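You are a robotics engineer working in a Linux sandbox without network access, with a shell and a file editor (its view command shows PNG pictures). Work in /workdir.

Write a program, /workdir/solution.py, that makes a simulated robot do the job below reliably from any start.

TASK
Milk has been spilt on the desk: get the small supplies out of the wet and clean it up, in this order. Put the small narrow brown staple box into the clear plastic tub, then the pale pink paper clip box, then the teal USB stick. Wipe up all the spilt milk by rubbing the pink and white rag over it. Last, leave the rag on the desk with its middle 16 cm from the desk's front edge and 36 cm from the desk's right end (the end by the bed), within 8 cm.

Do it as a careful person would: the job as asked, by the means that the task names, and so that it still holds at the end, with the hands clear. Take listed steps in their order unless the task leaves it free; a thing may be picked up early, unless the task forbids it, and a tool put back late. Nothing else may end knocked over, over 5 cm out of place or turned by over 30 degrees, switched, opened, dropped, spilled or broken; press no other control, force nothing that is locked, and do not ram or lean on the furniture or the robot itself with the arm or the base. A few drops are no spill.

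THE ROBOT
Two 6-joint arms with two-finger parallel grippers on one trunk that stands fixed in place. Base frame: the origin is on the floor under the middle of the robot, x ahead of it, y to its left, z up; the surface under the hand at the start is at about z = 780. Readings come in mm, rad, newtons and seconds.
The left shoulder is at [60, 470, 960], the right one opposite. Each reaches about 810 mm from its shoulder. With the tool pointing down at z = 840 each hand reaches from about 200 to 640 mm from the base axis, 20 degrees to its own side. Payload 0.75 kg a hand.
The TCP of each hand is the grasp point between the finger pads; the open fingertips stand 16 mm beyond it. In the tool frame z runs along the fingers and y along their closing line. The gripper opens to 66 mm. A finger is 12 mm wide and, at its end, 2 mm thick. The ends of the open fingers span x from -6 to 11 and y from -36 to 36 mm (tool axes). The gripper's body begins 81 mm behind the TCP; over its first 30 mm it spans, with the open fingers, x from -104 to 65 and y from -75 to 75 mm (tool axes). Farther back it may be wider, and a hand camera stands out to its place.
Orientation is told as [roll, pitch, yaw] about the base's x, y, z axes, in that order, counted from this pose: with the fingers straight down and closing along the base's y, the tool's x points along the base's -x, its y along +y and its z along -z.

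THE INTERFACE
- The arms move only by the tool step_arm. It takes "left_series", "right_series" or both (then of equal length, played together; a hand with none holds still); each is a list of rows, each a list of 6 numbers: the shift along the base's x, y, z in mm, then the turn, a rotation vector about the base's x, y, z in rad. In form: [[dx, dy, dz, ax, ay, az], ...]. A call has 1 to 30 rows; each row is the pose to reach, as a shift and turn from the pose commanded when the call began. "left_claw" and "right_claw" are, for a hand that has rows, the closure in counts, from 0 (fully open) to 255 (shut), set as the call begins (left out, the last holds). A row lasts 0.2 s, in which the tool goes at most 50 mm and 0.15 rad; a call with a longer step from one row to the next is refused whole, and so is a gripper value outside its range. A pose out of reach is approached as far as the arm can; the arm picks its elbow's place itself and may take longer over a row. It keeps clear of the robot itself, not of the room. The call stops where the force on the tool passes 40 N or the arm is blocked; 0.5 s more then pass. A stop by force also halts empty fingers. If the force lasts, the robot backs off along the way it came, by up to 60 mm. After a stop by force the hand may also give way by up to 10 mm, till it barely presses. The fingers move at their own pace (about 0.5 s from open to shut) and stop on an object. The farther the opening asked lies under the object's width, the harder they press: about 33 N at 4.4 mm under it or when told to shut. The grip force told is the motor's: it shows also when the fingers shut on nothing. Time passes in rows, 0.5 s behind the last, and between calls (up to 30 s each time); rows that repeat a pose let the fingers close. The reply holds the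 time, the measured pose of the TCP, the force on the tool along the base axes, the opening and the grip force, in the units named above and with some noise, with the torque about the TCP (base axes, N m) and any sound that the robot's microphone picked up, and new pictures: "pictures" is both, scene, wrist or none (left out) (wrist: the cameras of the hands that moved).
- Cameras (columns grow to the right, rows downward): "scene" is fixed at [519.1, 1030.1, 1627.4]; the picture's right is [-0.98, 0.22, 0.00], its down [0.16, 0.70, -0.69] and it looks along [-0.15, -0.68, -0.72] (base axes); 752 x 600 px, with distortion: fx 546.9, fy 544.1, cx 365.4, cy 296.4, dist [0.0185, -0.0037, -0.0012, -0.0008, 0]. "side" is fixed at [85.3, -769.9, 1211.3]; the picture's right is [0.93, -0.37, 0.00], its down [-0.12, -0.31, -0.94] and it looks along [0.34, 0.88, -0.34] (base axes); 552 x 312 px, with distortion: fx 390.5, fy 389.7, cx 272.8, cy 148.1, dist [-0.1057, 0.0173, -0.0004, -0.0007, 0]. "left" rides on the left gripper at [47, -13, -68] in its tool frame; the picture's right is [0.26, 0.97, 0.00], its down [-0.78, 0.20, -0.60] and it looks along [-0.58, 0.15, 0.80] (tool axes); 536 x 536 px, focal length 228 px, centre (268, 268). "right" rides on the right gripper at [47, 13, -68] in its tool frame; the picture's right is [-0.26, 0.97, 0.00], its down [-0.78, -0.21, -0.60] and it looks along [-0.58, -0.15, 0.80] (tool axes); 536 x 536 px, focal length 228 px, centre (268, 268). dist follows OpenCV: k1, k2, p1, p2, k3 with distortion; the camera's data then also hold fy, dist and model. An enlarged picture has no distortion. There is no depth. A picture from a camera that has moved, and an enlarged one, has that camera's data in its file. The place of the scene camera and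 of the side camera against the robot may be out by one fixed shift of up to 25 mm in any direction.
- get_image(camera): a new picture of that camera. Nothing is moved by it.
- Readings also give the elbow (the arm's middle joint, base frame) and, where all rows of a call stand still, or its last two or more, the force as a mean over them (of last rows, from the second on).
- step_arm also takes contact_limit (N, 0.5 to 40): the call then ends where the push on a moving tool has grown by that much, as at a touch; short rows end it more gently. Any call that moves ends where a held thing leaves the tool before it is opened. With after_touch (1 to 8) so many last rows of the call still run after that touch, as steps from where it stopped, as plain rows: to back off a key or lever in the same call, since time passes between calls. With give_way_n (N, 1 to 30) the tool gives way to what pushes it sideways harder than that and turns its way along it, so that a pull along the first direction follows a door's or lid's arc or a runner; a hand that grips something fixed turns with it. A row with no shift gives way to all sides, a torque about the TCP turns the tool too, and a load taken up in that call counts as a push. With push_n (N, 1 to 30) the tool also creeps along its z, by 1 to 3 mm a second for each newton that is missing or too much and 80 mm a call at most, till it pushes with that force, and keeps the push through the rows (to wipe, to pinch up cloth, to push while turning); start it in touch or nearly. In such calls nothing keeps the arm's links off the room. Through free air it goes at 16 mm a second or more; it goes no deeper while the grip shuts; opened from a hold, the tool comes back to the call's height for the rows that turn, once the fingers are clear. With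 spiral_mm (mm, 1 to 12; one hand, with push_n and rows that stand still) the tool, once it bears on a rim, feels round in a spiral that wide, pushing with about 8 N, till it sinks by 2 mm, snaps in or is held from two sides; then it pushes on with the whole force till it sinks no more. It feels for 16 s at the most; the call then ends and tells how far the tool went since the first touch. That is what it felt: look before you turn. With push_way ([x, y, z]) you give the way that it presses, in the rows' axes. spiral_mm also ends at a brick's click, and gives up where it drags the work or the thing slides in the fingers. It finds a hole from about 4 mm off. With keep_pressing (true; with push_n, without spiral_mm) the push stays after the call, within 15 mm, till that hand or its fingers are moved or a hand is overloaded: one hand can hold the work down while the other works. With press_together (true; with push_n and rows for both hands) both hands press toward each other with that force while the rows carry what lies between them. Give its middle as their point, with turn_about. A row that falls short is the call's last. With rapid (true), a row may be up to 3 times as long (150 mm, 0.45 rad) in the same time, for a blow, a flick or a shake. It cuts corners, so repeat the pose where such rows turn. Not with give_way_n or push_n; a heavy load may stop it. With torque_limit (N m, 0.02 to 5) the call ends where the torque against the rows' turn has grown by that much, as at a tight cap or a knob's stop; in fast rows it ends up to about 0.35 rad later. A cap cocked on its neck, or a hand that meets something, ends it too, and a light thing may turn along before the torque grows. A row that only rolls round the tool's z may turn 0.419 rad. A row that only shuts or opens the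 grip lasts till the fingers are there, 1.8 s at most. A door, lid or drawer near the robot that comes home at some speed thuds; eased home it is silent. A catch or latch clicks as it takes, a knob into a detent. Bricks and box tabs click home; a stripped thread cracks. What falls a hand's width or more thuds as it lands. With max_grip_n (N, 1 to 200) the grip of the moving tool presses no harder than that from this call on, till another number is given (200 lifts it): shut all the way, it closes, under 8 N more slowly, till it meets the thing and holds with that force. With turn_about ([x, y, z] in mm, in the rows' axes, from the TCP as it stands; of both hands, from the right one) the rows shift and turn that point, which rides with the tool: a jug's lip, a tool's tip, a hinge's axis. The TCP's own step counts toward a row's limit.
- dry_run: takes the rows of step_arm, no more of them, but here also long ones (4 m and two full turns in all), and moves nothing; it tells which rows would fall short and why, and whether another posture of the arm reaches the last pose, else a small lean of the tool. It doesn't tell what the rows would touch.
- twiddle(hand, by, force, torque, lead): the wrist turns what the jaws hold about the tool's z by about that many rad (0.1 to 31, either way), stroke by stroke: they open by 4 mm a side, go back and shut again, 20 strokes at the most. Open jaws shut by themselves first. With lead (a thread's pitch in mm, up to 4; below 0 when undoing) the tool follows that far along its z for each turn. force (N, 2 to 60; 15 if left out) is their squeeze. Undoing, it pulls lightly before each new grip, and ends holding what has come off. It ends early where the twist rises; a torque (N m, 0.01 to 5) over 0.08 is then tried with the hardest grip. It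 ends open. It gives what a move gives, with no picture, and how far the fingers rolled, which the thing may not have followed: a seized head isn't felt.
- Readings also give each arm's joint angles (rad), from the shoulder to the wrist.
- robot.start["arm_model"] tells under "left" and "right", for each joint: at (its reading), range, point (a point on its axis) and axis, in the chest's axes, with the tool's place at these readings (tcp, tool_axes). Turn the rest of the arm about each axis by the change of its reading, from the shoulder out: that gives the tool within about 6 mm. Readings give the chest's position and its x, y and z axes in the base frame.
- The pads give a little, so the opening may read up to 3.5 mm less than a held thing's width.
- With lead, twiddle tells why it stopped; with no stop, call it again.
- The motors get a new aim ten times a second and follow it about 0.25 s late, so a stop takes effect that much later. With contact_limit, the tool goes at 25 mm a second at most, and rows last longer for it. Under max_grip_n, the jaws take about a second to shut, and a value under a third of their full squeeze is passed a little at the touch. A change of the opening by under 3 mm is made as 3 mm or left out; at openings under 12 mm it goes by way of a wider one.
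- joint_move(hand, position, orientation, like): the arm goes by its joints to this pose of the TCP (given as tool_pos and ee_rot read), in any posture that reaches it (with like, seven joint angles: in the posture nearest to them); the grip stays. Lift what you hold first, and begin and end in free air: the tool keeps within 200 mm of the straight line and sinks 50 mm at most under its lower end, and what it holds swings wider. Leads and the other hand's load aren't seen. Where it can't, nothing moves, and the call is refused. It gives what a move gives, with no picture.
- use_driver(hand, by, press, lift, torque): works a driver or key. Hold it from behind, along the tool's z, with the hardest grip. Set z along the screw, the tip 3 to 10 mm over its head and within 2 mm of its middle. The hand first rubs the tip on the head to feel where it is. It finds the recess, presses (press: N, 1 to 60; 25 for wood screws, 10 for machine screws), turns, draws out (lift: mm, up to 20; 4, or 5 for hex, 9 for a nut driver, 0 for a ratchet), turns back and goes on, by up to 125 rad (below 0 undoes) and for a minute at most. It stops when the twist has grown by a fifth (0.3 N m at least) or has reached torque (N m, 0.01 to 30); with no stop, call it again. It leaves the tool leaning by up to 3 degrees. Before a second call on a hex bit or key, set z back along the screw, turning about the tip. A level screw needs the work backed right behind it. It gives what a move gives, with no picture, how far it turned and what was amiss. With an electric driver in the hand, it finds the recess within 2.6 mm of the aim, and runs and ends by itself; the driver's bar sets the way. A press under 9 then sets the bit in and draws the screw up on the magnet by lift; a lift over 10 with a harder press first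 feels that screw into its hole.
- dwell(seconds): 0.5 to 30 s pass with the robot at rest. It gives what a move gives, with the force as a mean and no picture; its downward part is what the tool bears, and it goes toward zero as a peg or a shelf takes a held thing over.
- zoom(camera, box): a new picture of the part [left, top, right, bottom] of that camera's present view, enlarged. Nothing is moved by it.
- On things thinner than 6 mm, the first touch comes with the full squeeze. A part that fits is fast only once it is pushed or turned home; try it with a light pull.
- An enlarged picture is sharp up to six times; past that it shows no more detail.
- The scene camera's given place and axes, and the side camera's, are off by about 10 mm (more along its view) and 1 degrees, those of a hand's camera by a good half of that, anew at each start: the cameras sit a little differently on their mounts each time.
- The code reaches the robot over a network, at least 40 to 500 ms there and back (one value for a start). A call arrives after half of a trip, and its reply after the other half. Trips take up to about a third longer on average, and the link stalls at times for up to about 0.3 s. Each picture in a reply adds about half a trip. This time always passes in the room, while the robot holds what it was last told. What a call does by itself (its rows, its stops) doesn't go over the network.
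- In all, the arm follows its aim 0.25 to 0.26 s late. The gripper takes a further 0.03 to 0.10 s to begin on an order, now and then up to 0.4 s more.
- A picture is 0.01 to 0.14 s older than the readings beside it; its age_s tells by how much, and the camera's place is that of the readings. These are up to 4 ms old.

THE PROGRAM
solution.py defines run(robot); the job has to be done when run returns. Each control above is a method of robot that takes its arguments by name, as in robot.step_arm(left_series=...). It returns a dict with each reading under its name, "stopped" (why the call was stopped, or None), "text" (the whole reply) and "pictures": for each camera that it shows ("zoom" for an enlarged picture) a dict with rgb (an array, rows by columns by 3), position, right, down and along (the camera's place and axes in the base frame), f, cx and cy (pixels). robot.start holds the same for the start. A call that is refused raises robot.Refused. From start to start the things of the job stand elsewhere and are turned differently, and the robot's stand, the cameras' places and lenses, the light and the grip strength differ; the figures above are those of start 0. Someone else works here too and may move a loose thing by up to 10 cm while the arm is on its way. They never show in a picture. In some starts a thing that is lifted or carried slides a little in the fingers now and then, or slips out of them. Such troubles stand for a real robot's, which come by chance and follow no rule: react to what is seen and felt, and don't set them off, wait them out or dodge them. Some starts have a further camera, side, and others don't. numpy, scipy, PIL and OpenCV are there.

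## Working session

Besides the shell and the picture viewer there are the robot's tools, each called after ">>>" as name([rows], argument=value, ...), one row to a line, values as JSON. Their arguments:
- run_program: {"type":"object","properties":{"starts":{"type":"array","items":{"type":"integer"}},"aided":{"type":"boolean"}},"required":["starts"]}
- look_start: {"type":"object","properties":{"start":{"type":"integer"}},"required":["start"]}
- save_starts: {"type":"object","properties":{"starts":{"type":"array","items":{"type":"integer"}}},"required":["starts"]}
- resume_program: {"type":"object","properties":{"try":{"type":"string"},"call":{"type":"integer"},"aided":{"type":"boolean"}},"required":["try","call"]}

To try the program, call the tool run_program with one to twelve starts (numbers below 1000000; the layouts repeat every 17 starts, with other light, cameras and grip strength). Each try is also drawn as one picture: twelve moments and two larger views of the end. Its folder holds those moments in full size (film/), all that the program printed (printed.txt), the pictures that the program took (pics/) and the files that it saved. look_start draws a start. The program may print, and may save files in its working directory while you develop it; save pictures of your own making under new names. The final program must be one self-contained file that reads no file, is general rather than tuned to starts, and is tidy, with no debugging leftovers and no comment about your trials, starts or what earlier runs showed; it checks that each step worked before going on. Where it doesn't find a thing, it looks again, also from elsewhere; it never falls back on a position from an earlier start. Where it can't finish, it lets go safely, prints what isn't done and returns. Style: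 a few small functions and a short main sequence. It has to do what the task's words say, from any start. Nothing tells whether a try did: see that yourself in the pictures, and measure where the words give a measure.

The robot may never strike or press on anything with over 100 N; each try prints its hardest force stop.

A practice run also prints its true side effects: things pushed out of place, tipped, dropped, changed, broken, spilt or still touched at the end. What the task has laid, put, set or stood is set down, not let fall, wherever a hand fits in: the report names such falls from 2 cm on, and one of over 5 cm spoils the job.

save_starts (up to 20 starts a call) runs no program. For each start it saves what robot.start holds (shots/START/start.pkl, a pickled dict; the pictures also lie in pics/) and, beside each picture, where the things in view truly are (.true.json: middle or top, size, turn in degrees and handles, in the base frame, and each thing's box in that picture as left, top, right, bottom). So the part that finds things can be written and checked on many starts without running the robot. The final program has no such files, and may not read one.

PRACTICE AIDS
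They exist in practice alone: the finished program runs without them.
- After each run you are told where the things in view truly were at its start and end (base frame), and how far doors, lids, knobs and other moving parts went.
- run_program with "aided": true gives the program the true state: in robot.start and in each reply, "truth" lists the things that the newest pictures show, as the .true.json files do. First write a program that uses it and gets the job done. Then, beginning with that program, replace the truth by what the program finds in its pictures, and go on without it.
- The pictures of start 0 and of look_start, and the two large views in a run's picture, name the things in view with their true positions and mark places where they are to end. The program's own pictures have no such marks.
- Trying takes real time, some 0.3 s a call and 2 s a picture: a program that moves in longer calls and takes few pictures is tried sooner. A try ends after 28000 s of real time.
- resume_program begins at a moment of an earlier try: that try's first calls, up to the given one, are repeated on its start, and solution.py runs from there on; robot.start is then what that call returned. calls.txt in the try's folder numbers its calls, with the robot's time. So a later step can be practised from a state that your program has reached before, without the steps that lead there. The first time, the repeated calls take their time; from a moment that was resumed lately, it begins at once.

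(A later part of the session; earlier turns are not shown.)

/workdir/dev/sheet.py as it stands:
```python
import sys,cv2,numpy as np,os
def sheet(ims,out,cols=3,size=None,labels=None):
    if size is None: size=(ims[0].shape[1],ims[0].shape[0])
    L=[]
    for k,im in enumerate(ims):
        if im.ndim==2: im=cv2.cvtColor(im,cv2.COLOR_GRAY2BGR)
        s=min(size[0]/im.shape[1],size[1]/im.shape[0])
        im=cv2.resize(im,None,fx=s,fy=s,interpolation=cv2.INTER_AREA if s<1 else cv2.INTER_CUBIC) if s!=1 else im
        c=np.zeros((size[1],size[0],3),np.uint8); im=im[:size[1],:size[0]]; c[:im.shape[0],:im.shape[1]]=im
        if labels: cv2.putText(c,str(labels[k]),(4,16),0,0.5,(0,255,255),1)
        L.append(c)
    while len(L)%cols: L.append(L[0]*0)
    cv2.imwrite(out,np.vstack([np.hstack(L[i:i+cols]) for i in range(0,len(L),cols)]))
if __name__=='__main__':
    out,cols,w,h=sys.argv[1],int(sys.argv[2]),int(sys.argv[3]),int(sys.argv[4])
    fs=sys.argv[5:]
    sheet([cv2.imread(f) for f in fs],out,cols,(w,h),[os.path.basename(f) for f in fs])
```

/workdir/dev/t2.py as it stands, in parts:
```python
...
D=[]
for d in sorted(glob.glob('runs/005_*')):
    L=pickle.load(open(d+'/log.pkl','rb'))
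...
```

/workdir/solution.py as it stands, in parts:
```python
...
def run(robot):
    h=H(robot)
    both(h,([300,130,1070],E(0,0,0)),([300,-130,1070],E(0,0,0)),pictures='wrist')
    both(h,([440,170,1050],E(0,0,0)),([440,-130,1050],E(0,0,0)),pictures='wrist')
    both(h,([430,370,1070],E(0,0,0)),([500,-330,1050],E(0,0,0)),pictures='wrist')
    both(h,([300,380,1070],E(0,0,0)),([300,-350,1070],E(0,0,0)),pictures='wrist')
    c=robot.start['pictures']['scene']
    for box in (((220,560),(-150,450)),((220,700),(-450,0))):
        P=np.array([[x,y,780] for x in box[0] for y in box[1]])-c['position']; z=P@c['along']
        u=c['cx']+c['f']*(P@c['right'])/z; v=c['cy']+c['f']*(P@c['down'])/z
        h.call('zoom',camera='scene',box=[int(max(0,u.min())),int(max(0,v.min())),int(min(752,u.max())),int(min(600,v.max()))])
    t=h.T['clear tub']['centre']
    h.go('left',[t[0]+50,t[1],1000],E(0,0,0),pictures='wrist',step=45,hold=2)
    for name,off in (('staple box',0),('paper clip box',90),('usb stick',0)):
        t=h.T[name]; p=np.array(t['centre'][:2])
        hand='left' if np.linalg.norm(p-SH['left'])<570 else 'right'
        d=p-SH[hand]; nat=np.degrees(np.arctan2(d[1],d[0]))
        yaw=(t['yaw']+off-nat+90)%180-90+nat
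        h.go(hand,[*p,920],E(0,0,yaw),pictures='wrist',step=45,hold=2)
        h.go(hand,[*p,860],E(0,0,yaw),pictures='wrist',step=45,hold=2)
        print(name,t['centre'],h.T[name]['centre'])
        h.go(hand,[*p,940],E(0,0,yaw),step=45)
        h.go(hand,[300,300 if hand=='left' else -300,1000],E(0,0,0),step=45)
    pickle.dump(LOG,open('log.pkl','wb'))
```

View /workdir/view/a.png

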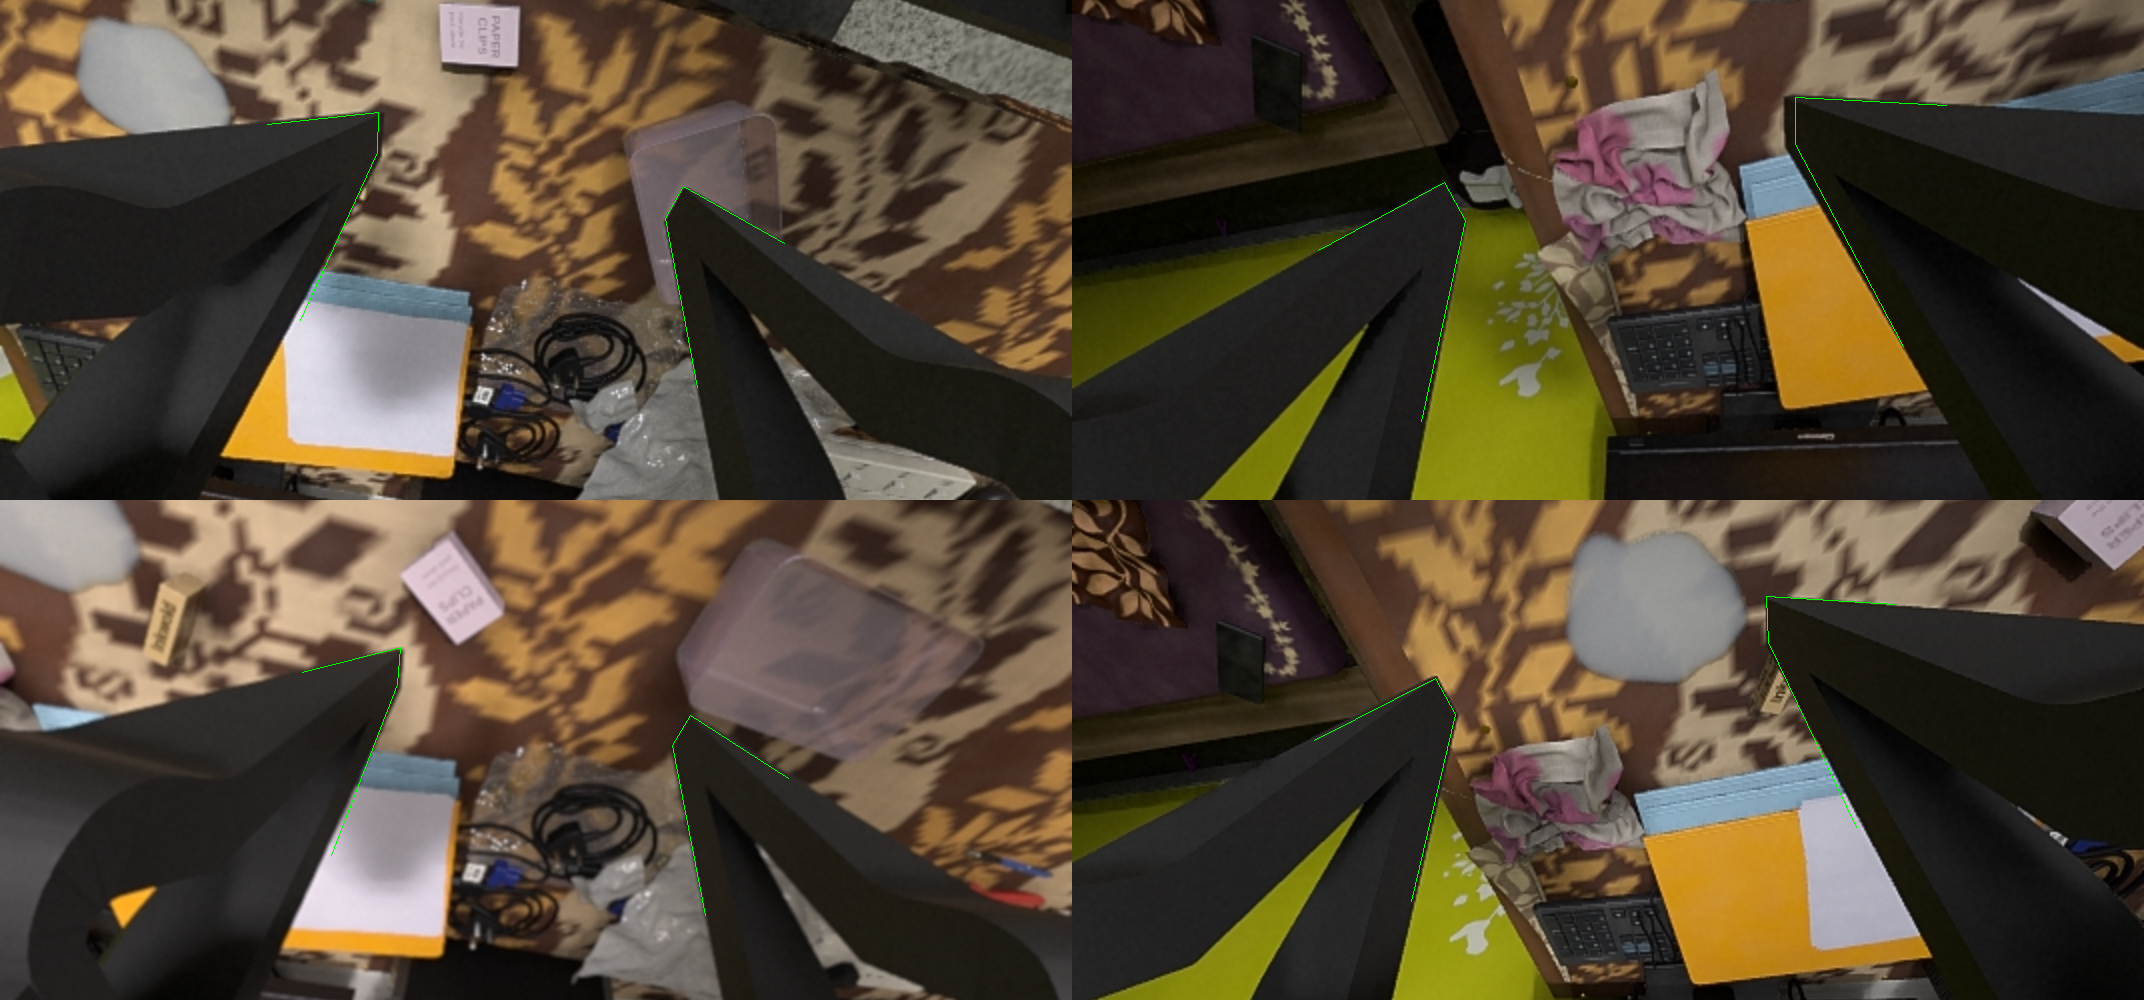

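```bash
cd /workdir; cat > dev/geo.py <<'EOF'
import itertools

import cv2
import numpy as np
from scipy.ndimage import map_coordinates
from scipy.optimize import least_squares, minimize
from scipy.spatial.transform import Rotation

DESK = 780.0                            # height of the desk top; all lengths are in mm
AREA = (170, 730, -520, 560)            # x and y limits of the part of the desk that is mapped
DOWN = np.diag([-1.0, 1.0, -1.0])       # tool axes with the fingers straight down
OPEN = 66.0


# ---------------------------------------------------------------- poses and pictures

def pose_of(axes, place):
    pose = np.eye(4)
    pose[:3, :3], pose[:3, 3] = axes, place
    return pose


def moved(pose, step):
    """The pose after a shift and a turn about its own origin, both in base axes."""
    return pose_of(Rotation.from_rotvec(step[3:]).as_matrix() @ pose[:3, :3], pose[:3, 3] + step[:3])


def step_between(start, end):
    turn = Rotation.from_matrix(end[:3, :3] @ start[:3, :3].T).as_rotvec()
    return np.r_[end[:3, 3] - start[:3, 3], turn]


def blur(image, sigma):
    return cv2.GaussianBlur(image, (0, 0), sigma)


def sample(image, pixels):
    return map_coordinates(image, [pixels[..., 1], pixels[..., 0]], order=1, mode="nearest")


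def grown(mask, size):
    """The mask widened by size pixels, or narrowed if size is negative."""
    disc = cv2.getStructuringElement(cv2.MORPH_ELLIPSE, (2 * abs(size) + 1,) * 2)
    return (cv2.dilate if size > 0 else cv2.erode)(mask.astype(np.uint8), disc) > 0


def camera_pose(picture):
    axes = np.column_stack([picture["right"], picture["down"], picture["along"]])
    return pose_of(Rotation.from_matrix(axes).as_matrix(), picture["position"])


class View:
    """A picture, its camera's pose, and the mask of the pixels that no finger hides."""

    def __init__(self, picture, pose=None):
        self.lens = np.array([[picture["f"], 0, picture["cx"] - 0.5],
                              [0, picture.get("fy", picture["f"]), picture["cy"] - 0.5], [0, 0, 1]])
        rgb = picture["rgb"]
        if "dist" in picture:
            rgb = cv2.undistort(rgb, self.lens, np.array(picture["dist"], float))
        self.rgb = rgb.astype(np.float32)
        self.free = np.zeros(rgb.shape[:2], np.uint8)
        self.free[2:-2, 2:-2] = 1
        self.pose = camera_pose(picture) if pose is None else pose
        self.doubt = np.r_[[8.0] * 3, [0.05] * 3]       # how far off the pose may be, mm and rad

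    def project(self, points):
        seen = (points - self.pose[:3, 3]) @ self.pose[:3, :3] @ self.lens.T
        return seen[..., :2] / np.maximum(seen[..., 2:], 1e-3)

    def shows(self, points):
        return sample(self.free, self.project(points)) > 0

    def rays(self, places):
        """Directions, in the camera's own axes, of places (x, y) on the desk."""
        seen = (np.c_[places, np.full(len(places), DESK)] - self.pose[:3, 3]) @ self.pose[:3, :3]
        return seen / np.linalg.norm(seen, axis=1, keepdims=True)

    def plan(self, height=0.0, area=AREA, cell=1.0, image=None):
        """The picture laid out on the level plane at this height (rows along x), and where it is valid."""
        grid = np.array([[0, cell, area[0]], [cell, 0, area[2]], [0, 0, DESK + height]])
        grid[:, 2] -= self.pose[:3, 3]
        warp = self.lens @ self.pose[:3, :3].T @ grid
        size = (int((area[3] - area[2]) / cell), int((area[1] - area[0]) / cell))
        image = self.rgb if image is None else image
        flat = cv2.warpPerspective(image, warp, size, flags=cv2.WARP_INVERSE_MAP | cv2.INTER_LINEAR)
        valid = cv2.warpPerspective(self.free, warp, size, flags=cv2.WARP_INVERSE_MAP | cv2.INTER_NEAREST)
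        rows, cols = np.ogrid[:size[1], :size[0]]
        depth = warp[2, 0] * cols + warp[2, 1] * rows + warp[2, 2]
        lift = self.pose[2, 3] - DESK - height
        return flat, (valid > 0) & (depth > 0) & (depth < 2.5 * lift)


# ---------------------------------------------------------------- registering pictures on the desk's pattern

def matches(one, other, reach, patch, cell):
    """Places where the same bit of desk pattern lies in two plans, up to reach apart."""
    (a, a_valid), (b, b_valid) = one, other
    half, span = int(patch / cell / 2), int(reach / cell)
    inner = cv2.erode((a_valid & b_valid).astype(np.uint8), np.ones((2 * half + 1,) * 2), borderValue=0)
    corners = cv2.goodFeaturesToTrack(a, 120, 0.01, half * 0.7, mask=inner, blockSize=half)
    b = cv2.copyMakeBorder(b, span, span, span, span, cv2.BORDER_CONSTANT)
    pairs = []
    for col, row in [] if corners is None else corners[:, 0].astype(int):
        window = b[row - half:row + half + 2 * span + 1, col - half:col + half + 2 * span + 1]
        fit = cv2.matchTemplate(window, a[row - half:row + half + 1, col - half:col + half + 1], cv2.TM_CCOEFF_NORMED)
        _, best, _, (j, i) = cv2.minMaxLoc(fit)
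        if best > 0.75 and 0 < i < 2 * span and 0 < j < 2 * span:
            lines = np.array([fit[i - 1:i + 2, j], fit[i, j - 1:j + 2]])
            peak = (lines[:, 2] - lines[:, 0]) / (2 * (2 * best - lines[:, 0] - lines[:, 2]) + 1e-6)
            pairs.append([(row, col), np.array([row + i - span, col + j - span]) + peak])
    if len(pairs) < 8:
        return None
    pairs = np.array(pairs) * cell + (AREA[0], AREA[2])
    _, agree = cv2.findHomography(pairs[:, 0], pairs[:, 1], cv2.RANSAC, 1.5 * cell)
    return pairs[agree[:, 0] > 0] if agree is not None and agree.sum() >= 8 else None


def adjust(views, priors, links):
    """Moves the views' poses so that linked rays meet on the desk."""
    def misfit(steps):
        steps = steps.reshape(-1, 6)
        poses = {view: moved(prior, step * view.doubt) for view, prior, step in zip(views, priors, steps)}
        errors = [steps.ravel()]
        for a, b, a_rays, b_rays, distance in links:
            at, bt = poses.get(a, a.pose), poses.get(b, b.pose)
            rays = b_rays @ bt[:3, :3].T
            seen = (bt[:3, 3] + rays * (DESK - bt[2, 3]) / rays[:, 2:] - at[:3, 3]) @ at[:3, :3]
            errors.append(((seen / np.linalg.norm(seen, axis=1, keepdims=True) - a_rays) * distance).ravel())
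        return np.concatenate(errors)

    guess = np.ravel([step_between(prior, view.pose) / view.doubt for view, prior in zip(views, priors)])
    steps = least_squares(misfit, guess, loss="soft_l1", max_nfev=25).x.reshape(-1, 6)
    for view, prior, step in zip(views, priors, steps):
        view.pose = moved(prior, step * view.doubt)


def grey_plan(view, cell):
    flat, valid = view.plan(cell=cell, image=blur(view.rgb[..., 1], 0.8))
    return flat, valid


def register(views, fixed=(), reach=70):
    """Corrects the views' poses against each other and the fixed views. Returns the number of matches."""
    priors = [view.pose for view in views]
    for reach, patch, cell in ((reach, 44, 2), (8, 32, 1)):
        plans = {view: grey_plan(view, cell) for view in (*views, *fixed)}
        links = []
        for a, b in (*itertools.combinations(views, 2), *itertools.product(views, fixed)):
            pairs = matches(plans[a], plans[b], reach, patch, cell)
            if pairs is not None:
                links.append((a, b, a.rays(pairs[:, 0]), b.rays(pairs[:, 1]), a.pose[2, 3] - DESK))
        if links:
            adjust(views, priors, links)
    return sum(len(link[2]) for link in links)


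def desk_map(views):
    """The median of the views' plans, as the picture of a camera high above the desk."""
    plans = [view.plan() for view in views]
    stack = np.sort([np.where(valid, flat[..., 1] / np.median(flat[..., 1][valid]), np.inf) for flat, valid in plans], axis=0)
    count = np.isfinite(stack).sum(axis=0)
    middle = sum(np.take_along_axis(stack, np.maximum(k, 0)[None], 0)[0] for k in ((count - 1) // 2, count // 2))
    grey = np.where(count > 0, 40 * middle, 0)
    view = View({"rgb": np.dstack([grey] * 3), "f": 1000.0, "cx": 0.5, "cy": 0.5},
                pose_of([[0, 1, 0], [1, 0, 0], [0, 0, -1]], (AREA[0], AREA[2], DESK + 1000)))
    view.free &= count > 0
    return view


# ---------------------------------------------------------------- the fingers in the hand's picture

def finger_edges(side, width, length=1.0):
    """Outer edge, tip and inner edge of a finger as its camera sees it, in the tool frame."""
    near, far = np.array([7.3, side * width / 2, 16]), np.array([-1.8, side * width / 2, 16])
    return np.array([near + np.array([5.8, side * 9.4, -25]) * length, near, far, far + np.array([-8.4, 0, -40]) * length])


def fit_mount(pictures, mount):
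    """The camera's true pose in the tool frame, from where the open fingers lie in its pictures."""
    view = View(pictures[0])
    backdrop = np.max([blur(picture["rgb"].astype(np.float32) @ np.float32([2, 0, -1]), 0.8) for picture in pictures], axis=0)
    backdrop = blur(np.log(np.clip(backdrop, 25, 160)), 1.0)
    along = np.linspace(0.05, 0.95, 16)[:, None, None]

    def contrast(shift, gap):
        view.pose = moved(mount, np.r_[shift, 0, 0, 0])
        total = 0.0
        for side in (-1, 1):
            corners = view.project(finger_edges(side, OPEN))
            edges = np.diff(corners, axis=0)
            out = -side * gap * edges[:, ::-1] * (1, -1) / np.linalg.norm(edges, axis=1, keepdims=True)
            points = corners[:-1] + along * edges
            total += np.mean(sample(backdrop, points + out) - sample(backdrop, points - out))
        return -total

    shift = min(itertools.product(range(-16, 17, 4), repeat=3), key=lambda shift: contrast(shift, 9))
    for gap in (8, 4, 2):
        simplex = shift + np.vstack([np.zeros(3), np.eye(3) * gap / 2])
        shift = minimize(contrast, shift, (gap,), "Nelder-Mead", options={"initial_simplex": simplex, "xatol": 0.05}).x
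    return moved(mount, np.r_[shift, 0, 0, 0])


def mask_fingers(view, mount, width):
    """Takes the fingers, and what they hold when not open, out of a hand's view."""
    eye = View({"rgb": view.rgb, "f": view.lens[0, 0], "cx": view.lens[0, 2] + 0.5, "cy": view.lens[1, 2] + 0.5}, mount)
    hidden = np.zeros_like(view.free)
    for side in (-1, 1):
        outer, near, far, inner = eye.project(finger_edges(side, width))
        outline = [near + 10 * (outer - near), near, far, far + 10 * (inner - far)]
        cv2.fillPoly(hidden, [np.int32(outline + [(outline[0][0], outline[3][1])])], 1)
    view.free &= ~grown(hidden, 6)
EOF
cat > dev/data.py <<'EOF'
import pickle,glob,sys,time,os
sys.path.insert(0,'/workdir/dev')
from geo import *
from sheet import sheet
def tool(o,h): return pose_of(Rotation.from_euler('xyz',o[h+'_ee_rot']).as_matrix()@DOWN,o[h+'_tool_pos'])
def load(d,verbose=True):
    if os.path.exists(d+'/cache.pkl'): return pickle.load(open(d+'/cache.pkl','rb'))
    L=pickle.load(open(d+'/log.pkl','rb')); t=time.time()
    M={};V=[]
    for h in('left','right'):
        O=[o for n,k,o in L[:5] if h in o['pictures']]
        m0=np.linalg.inv(tool(O[1],h))@camera_pose(O[1]['pictures'][h])
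        M[h]=fit_mount([o['pictures'][h] for o in O],m0)
        if verbose: print(h,(M[h]-m0)[:3,3].round(1),end=' ')
        for o in O[1:]:
            v=View(o['pictures'][h],tool(o,h)@M[h]); mask_fingers(v,M[h],66); v.hand=h; v.read=tool(o,h); v.truth=o['truth']; V.append(v)
    for n,k,o in L[5:7]:
        v=View(o['pictures']['zoom']); v.doubt=np.r_[[15.]*3,[.02]*3]; v.hand='scene'; v.read=v.pose; v.truth=o['truth']; V.append(v)
    t1=time.time(); n=register(V); t2=time.time()
    mp=desk_map(V); t3=time.time()
    if verbose: print(d,n,'times',round(t1-t,1),round(t2-t1,1),round(t3-t2,1))
    W=[]
    for n,k,o in L[7:]:
        for h in('left','right'):
            if h in o.get('pictures',{}):
                v=View(o['pictures'][h],tool(o,h)@M[h]); mask_fingers(v,M[h],66); v.hand=h; v.read=tool(o,h); v.truth=o['truth']
                t=time.time(); v.n=register([v],[mp],40); v.t=time.time()-t; W.append(v)
    if verbose:
      for v in V+W:
        s=step_between(v.read,v.pose@np.linalg.inv(M[v.hand]) if v.hand!='scene' else v.pose)
        print('  ',v.hand,v.read[:3,3].round(),s[:3].round(1),np.degrees(s[3:]).round(1),getattr(v,'n',''),round(getattr(v,'t',0),2))
    T={}
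    for n,k,o in L[:7]:
        for t in o['truth']: T[t['name']]=t
    for v in V+W: v.rgb=v.rgb.astype(np.uint8)
    R=dict(M=M,V=V,W=W,map=mp,T=T); pickle.dump(R,open(d+'/cache.pkl','wb')); return R
def get(d):
    R=load(d,False)
    for v in R['V']+R['W']: v.rgb=v.rgb.astype(np.float32)
    return R
if __name__=='__main__':
    for i,d in enumerate(sys.argv[1:]):
        if os.path.exists(d+'/cache.pkl'): os.remove(d+'/cache.pkl')
        load(d)
EOF
python3 dev/data.py runs/005_start17 runs/005_start22; python3 - <<'EOF'
import sys; sys.path.insert(0,'/workdir/dev')
from data import *
R=get('/workdir/runs/005_start17')
ims=[np.clip(R['map'].rgb,0,255).astype(np.uint8)]
for v in [R['V'][i] for i in (0,1,5,8)]+[R['W'][2]]:
    f,ok=v.plan(); ims.append((f*ok[...,None]).astype(np.uint8)[...,::-1].copy())
sheet(ims,'/workdir/view/a.png',2,(900,467))
EOF
```

```text
left [ 2.4  0.8 -4.4] right [-5.1 -2.7  5.9] runs/005_start17 2581 times 0.3 3.1 0.3
   left [ 301.  128. 1064.] [-4.  -2.4  2.7] [-2.9  4.5  1. ]  0
   left [ 436.  171. 1051.] [-2.1 -1.9  3.3] [-4.1  3.3  0.7]  0
   left [ 433.  370. 1065.] [-1.3 -4.   3.6] [-5.   1.2  1.2]  0
   left [ 302.  380. 1072.] [-0.6 -6.5  3. ] [-5.1  2.1  1.3]  0
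   right [ 300. -132. 1073.] [ 3.1 -1.3 -0.2] [-2.  -2.3  1.3]  0
   right [ 438. -131. 1051.] [ 1.2 -0.8 -0.5] [-2.3 -1.8  0.8]  0
   right [ 501. -329. 1036.] [ 1.1 -1.8  1.1] [-2.8 -0.4  1.4]  0
   right [ 302. -349. 1070.] [ 2.  -5.2  0.9] [-2.6 -1.1  1.5]  0
   scene [ 936. -238. 1667.] [-24.   -2.9  -6.1] [-0.5 -0.4 -0.1]  0
   scene [ 936. -238. 1667.] [-23.4  -2.9  -6.5] [-0.5 -0.4 -0.1]  0
   left [ 409.  278. 1004.] [-1.1 -3.6  3.2] [-4.7  2.6  2.2] 93 0.07
   right [410. -24. 921.] [ 1.7 -0.8 -1.6] [-2.  -2.1  1.4] 78 0.06
   right [411. -22. 863.] [ 1.3 -1.7 -1.4] [-1.8 -2.4  1.9] 36 0.05
   left [281.  61. 922.] [-2.4  1.5  2.3] [-1.9  4.1  2.8] 87 0.07
   left [283.  58. 868.] [-1.   1.9  1.9] [-1.6  3.8  3.6] 86 0.07
   left [273. -45. 920.] [-0.8  2.6  1.9] [-1.4  4.4  1.5] 68 0.07
   left [274. -48. 866.] [-0.1  3.   1.7] [-1.4  4.3  2.3] 88 0.07
left [-8.5  0.7 -0.8] right [-9.9 -0.2 13. ] runs/005_start22 2001 times 0.2 2.5 0.2
   left [ 300.  128. 1062.] [-2.4 -4.9  0.6] [-1.5  1.5  0.4]  0
   left [ 438.  170. 1050.] [-2.5 -4.9  0.5] [-1.9  0.5  0.3]  0
   left [ 433.  366. 1063.] [-2.5 -6.3  0.3] [-2.  -0.6  0.6]  0
   left [ 303.  381. 1070.] [-0.4 -7.9  0.3] [-2.   0.1  0.6]  0
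   right [ 297. -133. 1074.] [ 3.9 -1.1 -2. ] [-1.6 -3.2 -3.5]  0
   right [ 436. -131. 1052.] [ 0.6  0.1 -2. ] [-2.2 -2.6 -4.1]  0
   right [ 504. -330. 1035.] [-0.  -0.  -0.7] [-3.6 -1.2 -3.4]  0
   right [ 304. -349. 1068.] [ 2.6 -3.8 -1.9] [-2.9 -2.  -3.2]  0
   scene [ 760.  900. 1692.] [ 6.   3.2 28. ] [-0.3 -0.1  0.5]  0
   scene [ 760.  900. 1692.] [ 6.   3.1 27.1] [-0.3 -0.1  0.5]  0
   left [ 429.  193. 1003.] [-1.9 -4.6  0.8] [-1.9  0.7  0.9] 92 0.07
   right [446. -35. 918.] [-2.4 -3.4 -6.2] [-2.9 -1.7 -4.2] 62 0.06
   right [444. -38. 839.] [ 1.  -1.2  0.4] [-2.1 -1.2 -3. ] 17 0.05
   right [328. -49. 909.] [ 2.2 -1.6 -1.6] [-1.8 -2.6 -2.2] 58 0.07
   right [329. -46. 853.] [ 1.5 -1.6 -0.7] [-1.7 -2.3 -1.7] 36 0.05
   left [274.   4. 921.] [-3.2 -2.3  1.1] [-1.9  1.2  1.1] 80 0.07
   left [274.   1. 866.] [-2.4 -2.2  1.1] [-1.9  1.1  1.5] 98 0.06
```

View /workdir/view/a.png

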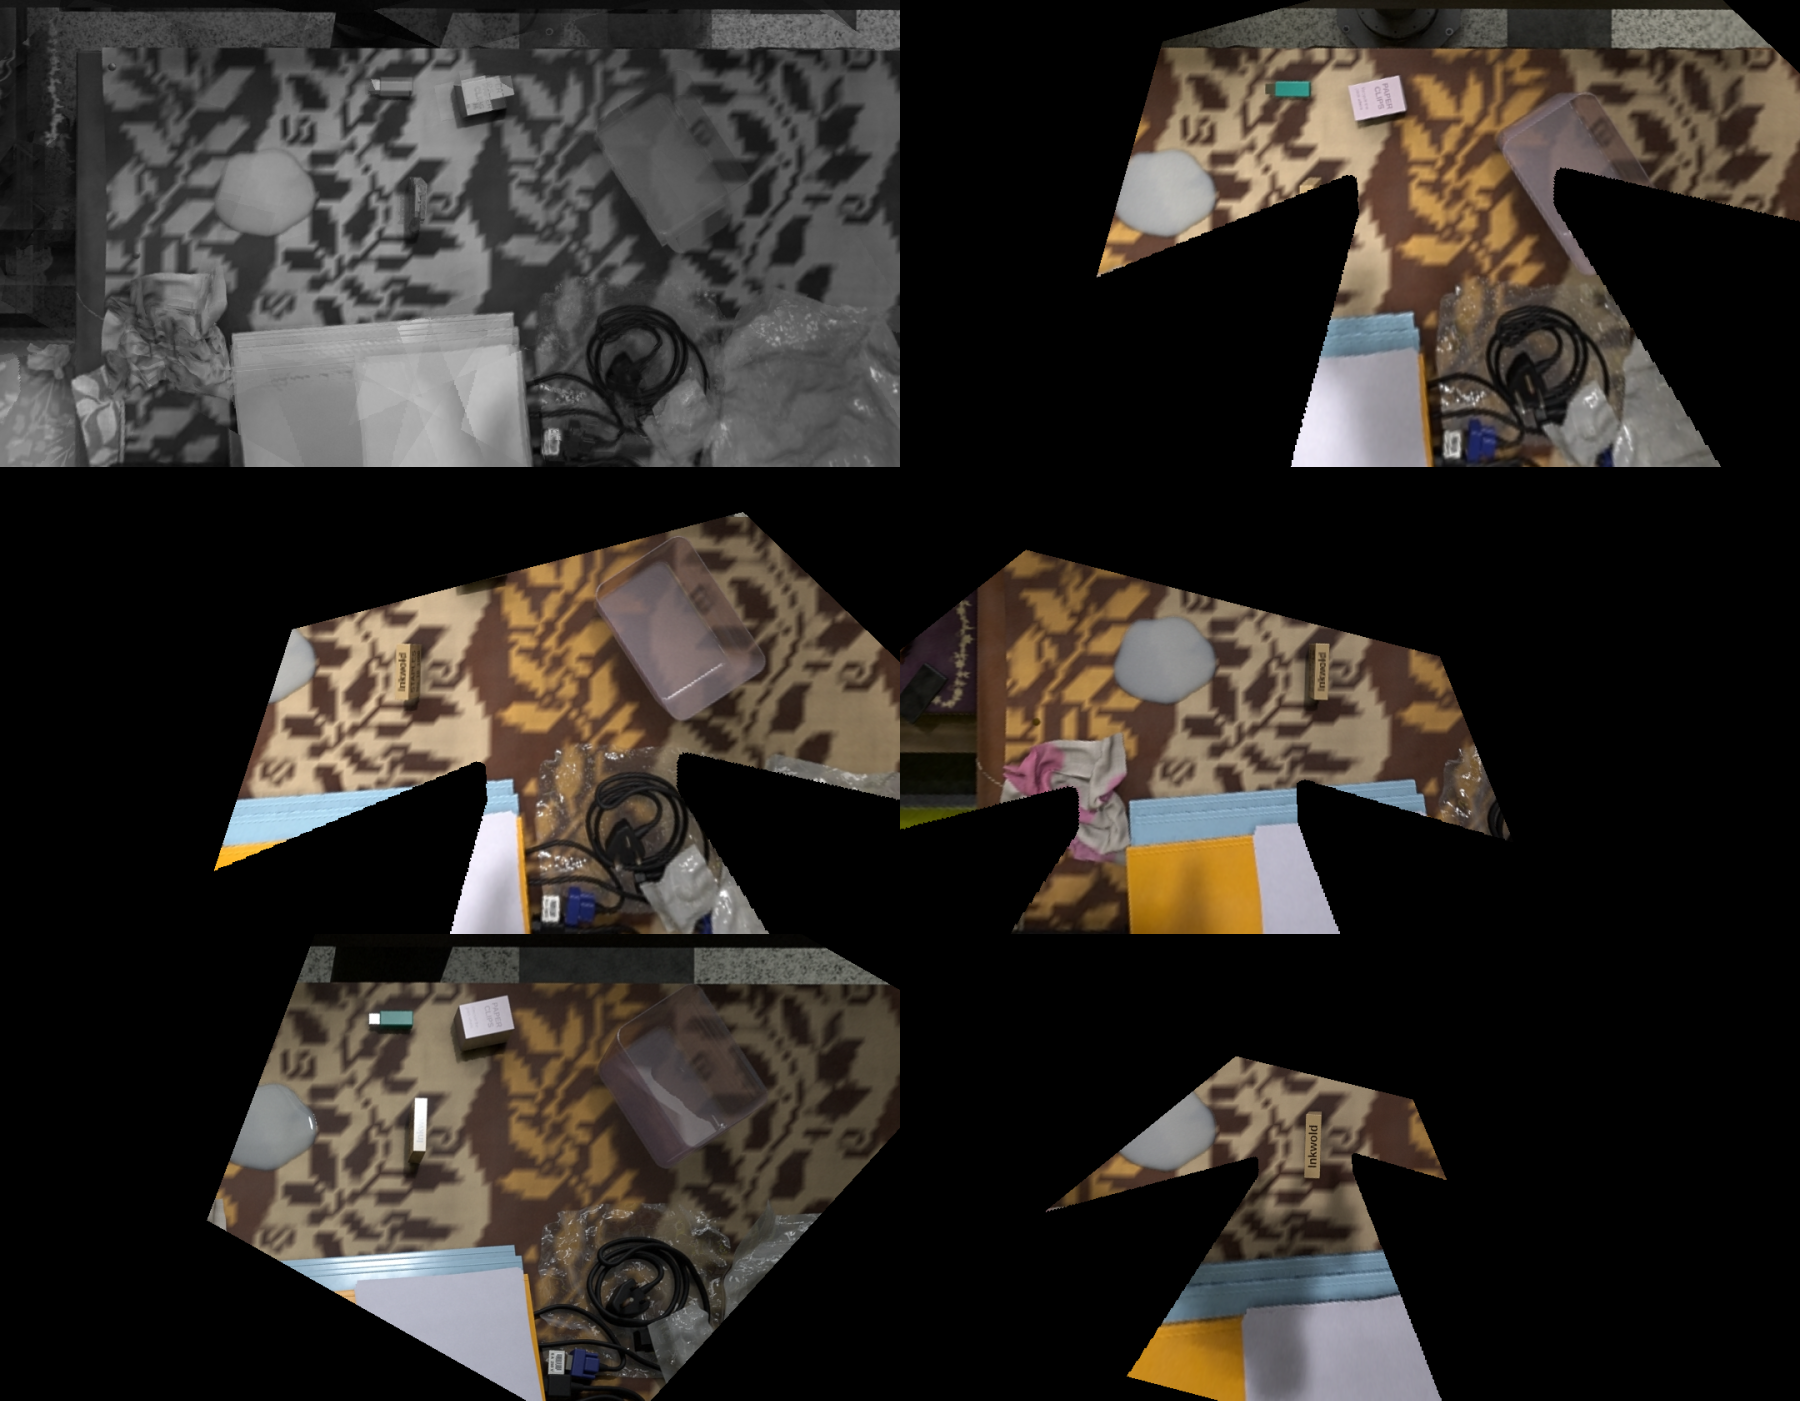

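```bash
cd /workdir; for i in 18 19 20 21; do python3 dev/data.py runs/005_start$i | head -1; done; cat > dev/t3.py <<'EOF'
import sys; sys.path.insert(0,'/workdir/dev')
from data import *
def rect(t,shr,dims):
    a=np.radians(t['yaw']); u=np.array([np.cos(a),np.sin(a)]); w=np.array([-u[1],u[0]])
    return np.array([np.array(t['centre'][:2])+i*u*(dims[0]/2-shr)+j*w*(dims[1]/2-shr) for i in np.linspace(-1,1,25) for j in np.linspace(-1,1,9)])
ims=[];lab=[]
for d in sorted(glob.glob('runs/005_*')):
  R=get(d)
  for hand in('left','right'):
    cv=np.zeros((400,400,3),np.float32)
    def put(c,col,w):
        l=np.log(c+4); a=l[:,0]-l[:,1]; b=l[:,1]-l[:,2]
        i=np.clip((b+.4)*250,0,399).astype(int); j=np.clip((a+.3)*350,0,399).astype(int)
        np.add.at(cv,(i,j),np.float32(col)*w)
    for v in R['V']:
        if v.hand!=hand: continue
        im=blur(v.rgb,1.0)
        f,ok=v.plan(area=(290,490,-330,500),image=im); put(f[ok],(1,1,1),2)
        for n,dims,h,col,shr in(('staple box',(62,15),26,(-1,-1,1),3),('paper clip box',(40,58),22,(1,-1,1),5),('clear tub',(110,160),30,(1,-1,-1),22)):
            P=rect(R['T'][n],shr,dims); P=np.c_[P,np.full(len(P),780+h)]; ok=v.shows(P)
            if ok.any(): put(np.stack([sample(im[...,c],v.project(P[ok])) for c in range(3)],1),col,200)
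    im=np.clip(cv,0,255).astype(np.uint8); cv2.line(im,(105,0),(105,399),(0,90,0)); cv2.line(im,(0,100),(399,100),(0,90,0))
    ims.append(im);lab.append(d[-2:]+hand)
sheet(ims,'view/a.png',4,None,lab)
EOF
python3 dev/t3.py
```

```text
left [ 6.9 -3.1 -3.9] right [-4.5 -0.3  3. ] runs/005_start18 2371 times 0.2 2.9 0.3
left [-4.2  3.3  3.9] right [ 6.   3.4 -1.5] runs/005_start19 2451 times 0.2 2.7 0.2
left [-3.5  5.5  5.4] right [-6.3  4.4  6.6] runs/005_start20 2461 times 0.2 2.5 0.2
left [-3.   4.6  4.9] right [ 4.1 -0.5 -8.5] runs/005_start21 2091 times 0.2 2.7 0.2
```

View /workdir/view/a.png

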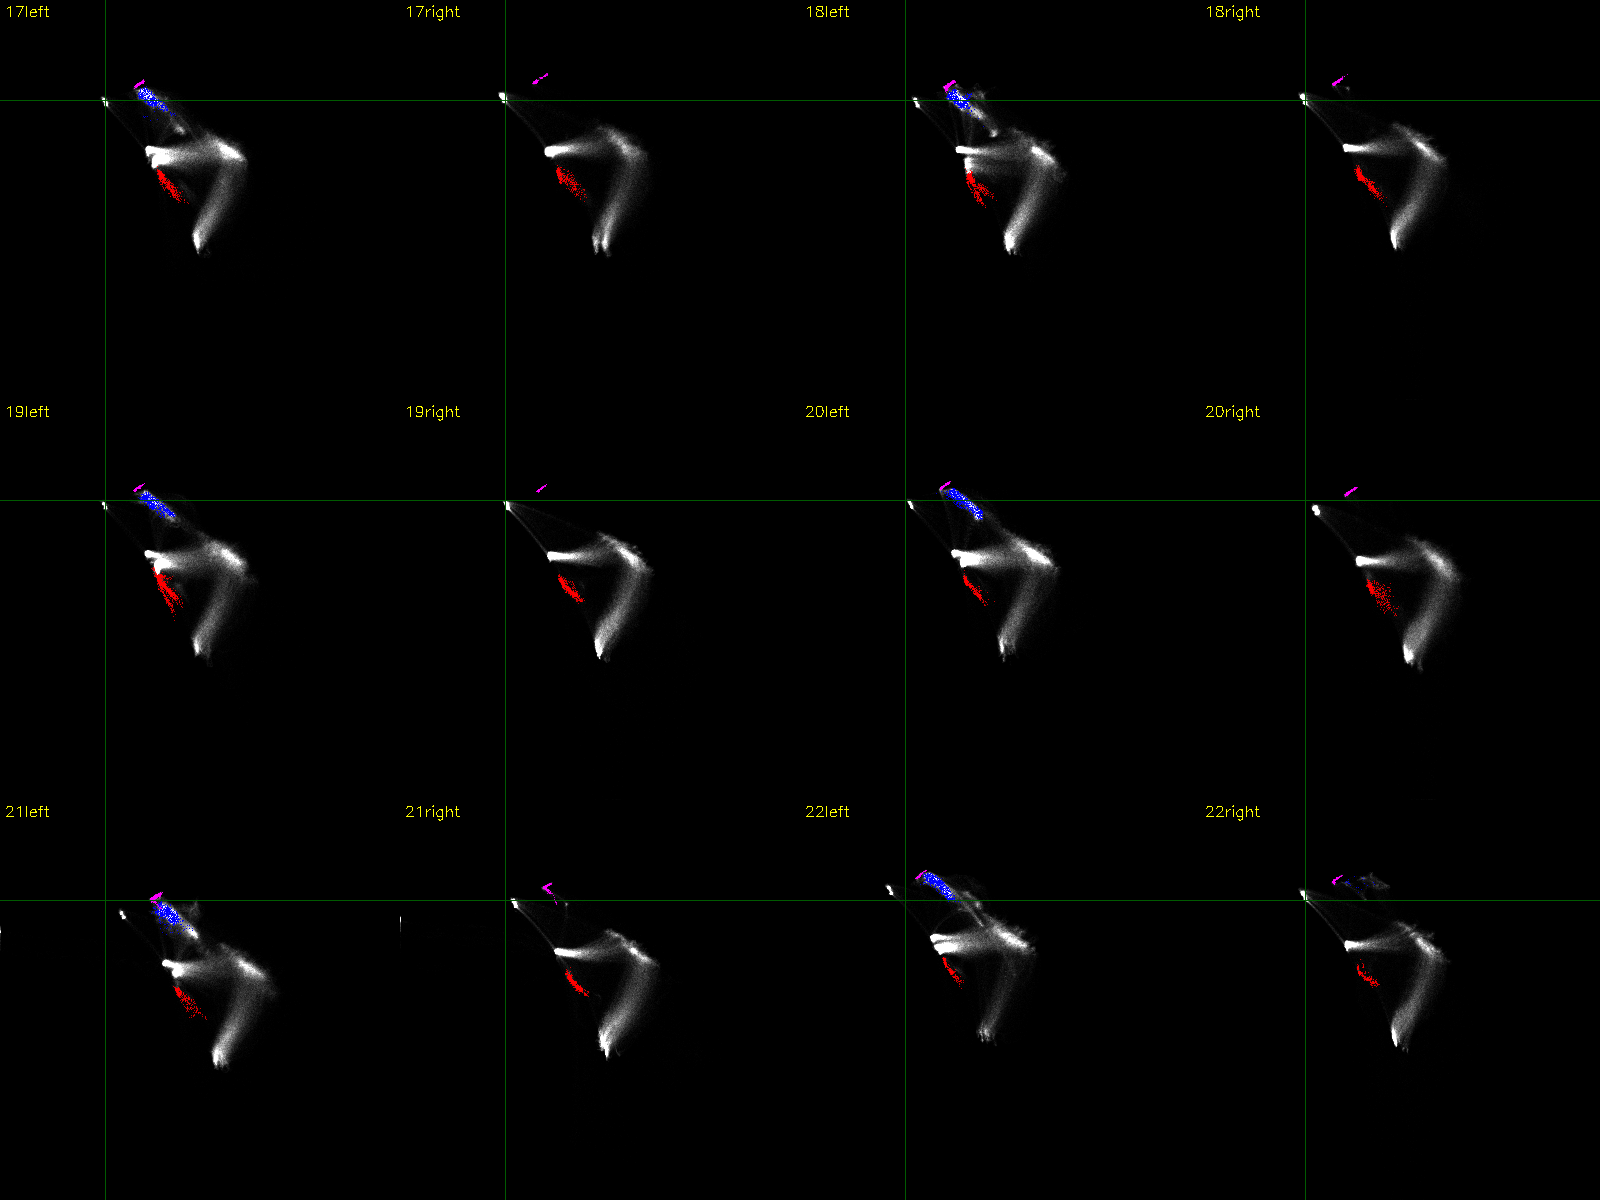

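>>> save_starts(starts=[100,101,102,103,104,105,106,107,108,109,110,111,112,113,114,115,116,117,118,119])

```text
shots/100: start.pkl, pics/000_scene.true.json, pics/000_right.true.json, pics/000_left.true.json, pics/000_side.true.json
shots/101: start.pkl, pics/000_scene.true.json, pics/000_right.true.json, pics/000_left.true.json, pics/000_side.true.json
shots/102: start.pkl, pics/000_scene.true.json, pics/000_right.true.json, pics/000_left.true.json, pics/000_side.true.json
shots/103: start.pkl, pics/000_scene.true.json, pics/000_right.true.json, pics/000_left.true.json, pics/000_side.true.json
shots/104: start.pkl, pics/000_scene.true.json, pics/000_right.true.json, pics/000_left.true.json, pics/000_side.true.json
shots/105: start.pkl, pics/000_scene.true.json, pics/000_right.true.json, pics/000_left.true.json, pics/000_side.true.json
shots/106: start.pkl, pics/000_scene.true.json, pics/000_right.true.json, pics/000_left.true.json, pics/000_side.true.json
shots/107: start.pkl, pics/000_scene.true.json, pics/000_right.true.json, pics/000_left.true.json, pics/000_side.true.json
shots/108: start.pkl, pics/000_scene.true.json, pics/000_right.true.json, pics/000_left.true.json, pics/000_side.true.json
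shots/109: start.pkl, pics/000_scene.true.json, pics/000_right.true.json, pics/000_left.true.json, pics/000_side.true.json
shots/110: start.pkl, pics/000_scene.true.json, pics/000_right.true.json, pics/000_left.true.json, pics/000_side.true.json
shots/111: start.pkl, pics/000_scene.true.json, pics/000_right.true.json, pics/000_left.true.json, pics/000_side.true.json
shots/112: start.pkl, pics/000_scene.true.json, pics/000_right.true.json, pics/000_left.true.json, pics/000_side.true.json
shots/113: start.pkl, pics/000_scene.true.json, pics/000_right.true.json, pics/000_left.true.json, pics/000_side.true.json
shots/114: start.pkl, pics/000_scene.true.json, pics/000_right.true.json, pics/000_left.true.json, pics/000_side.true.json
shots/115: start.pkl, pics/000_scene.true.json, pics/000_right.true.json, pics/000_left.true.json, pics/000_side.true.json
shots/116: start.pkl, pics/000_scene.true.json, pics/000_right.true.json, pics/000_left.true.json, pics/000_side.true.json
shots/117: start.pkl, pics/000_scene.true.json, pics/000_right.true.json, pics/000_left.true.json, pics/000_side.true.json
shots/118: start.pkl, pics/000_scene.true.json, pics/000_right.true.json, pics/000_left.true.json, pics/000_side.true.json
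shots/119: start.pkl, pics/000_scene.true.json, pics/000_right.true.json, pics/000_left.true.json, pics/000_side.true.json
```

```bash
cd /workdir; cat > dev/t4.py <<'EOF'
import sys; sys.path.insert(0,'/workdir/dev')
from data import *
ims=[];lab=[]
for d in sorted(glob.glob('shots/*'),key=lambda s:int(s[6:])):
  o=pickle.load(open(d+'/start.pkl','rb'))
  if 'side' not in o['pictures']: print(d,'no side')
  for hand in('left','right'):
    v=View(o['pictures'][hand]); m0=np.linalg.inv(tool(o,hand))@v.pose; mask_fingers(v,m0,66); v.free&=grown(v.free,-20)
    f,ok=v.plan(area=(290,490,-330,500),image=blur(v.rgb,1.0))
    cv=np.zeros((200,170),np.float32); l=np.log(f[ok]+4); a=l[:,0]-l[:,1]; b=l[:,1]-l[:,2]
    np.add.at(cv,(np.clip((b+.25)*150,0,199).astype(int),np.clip((a+.2)*200,0,169).astype(int)),1)
    im=cv2.cvtColor(np.clip(cv*4,0,255).astype(np.uint8),cv2.COLOR_GRAY2BGR); cv2.line(im,(40,0),(40,399),(0,90,0)); cv2.line(im,(0,37),(399,37),(0,90,0))
    ims.append(im);lab.append(d[6:]+hand[0]+' %d'%np.percentile(f[ok][:,1],90))
sheet(ims,'view/a.png',11,None,lab)
ims=[];lab=[]
for d in sorted(glob.glob('runs/005_*'))[:4]:
  R=get(d); c=R['T']['clear tub']['centre']; A=(c[0]-130,c[0]+130,c[1]-130,c[1]+130)
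  for v in (R['V'][1],R['V'][3],R['W'][0]):
    f,ok=v.plan(60,A); l=np.log(blur(f,1)+4); t=(l[...,2]-l[...,1])
    ims+=[(f*ok[...,None]*1.4).clip(0,255).astype(np.uint8)[...,::-1].copy(),(np.clip((t+.35)*600,0,255)*ok).astype(np.uint8)]
sheet(ims,'view/b.png',6)
EOF
python3 dev/t4.py
```

```text
(no output)
```

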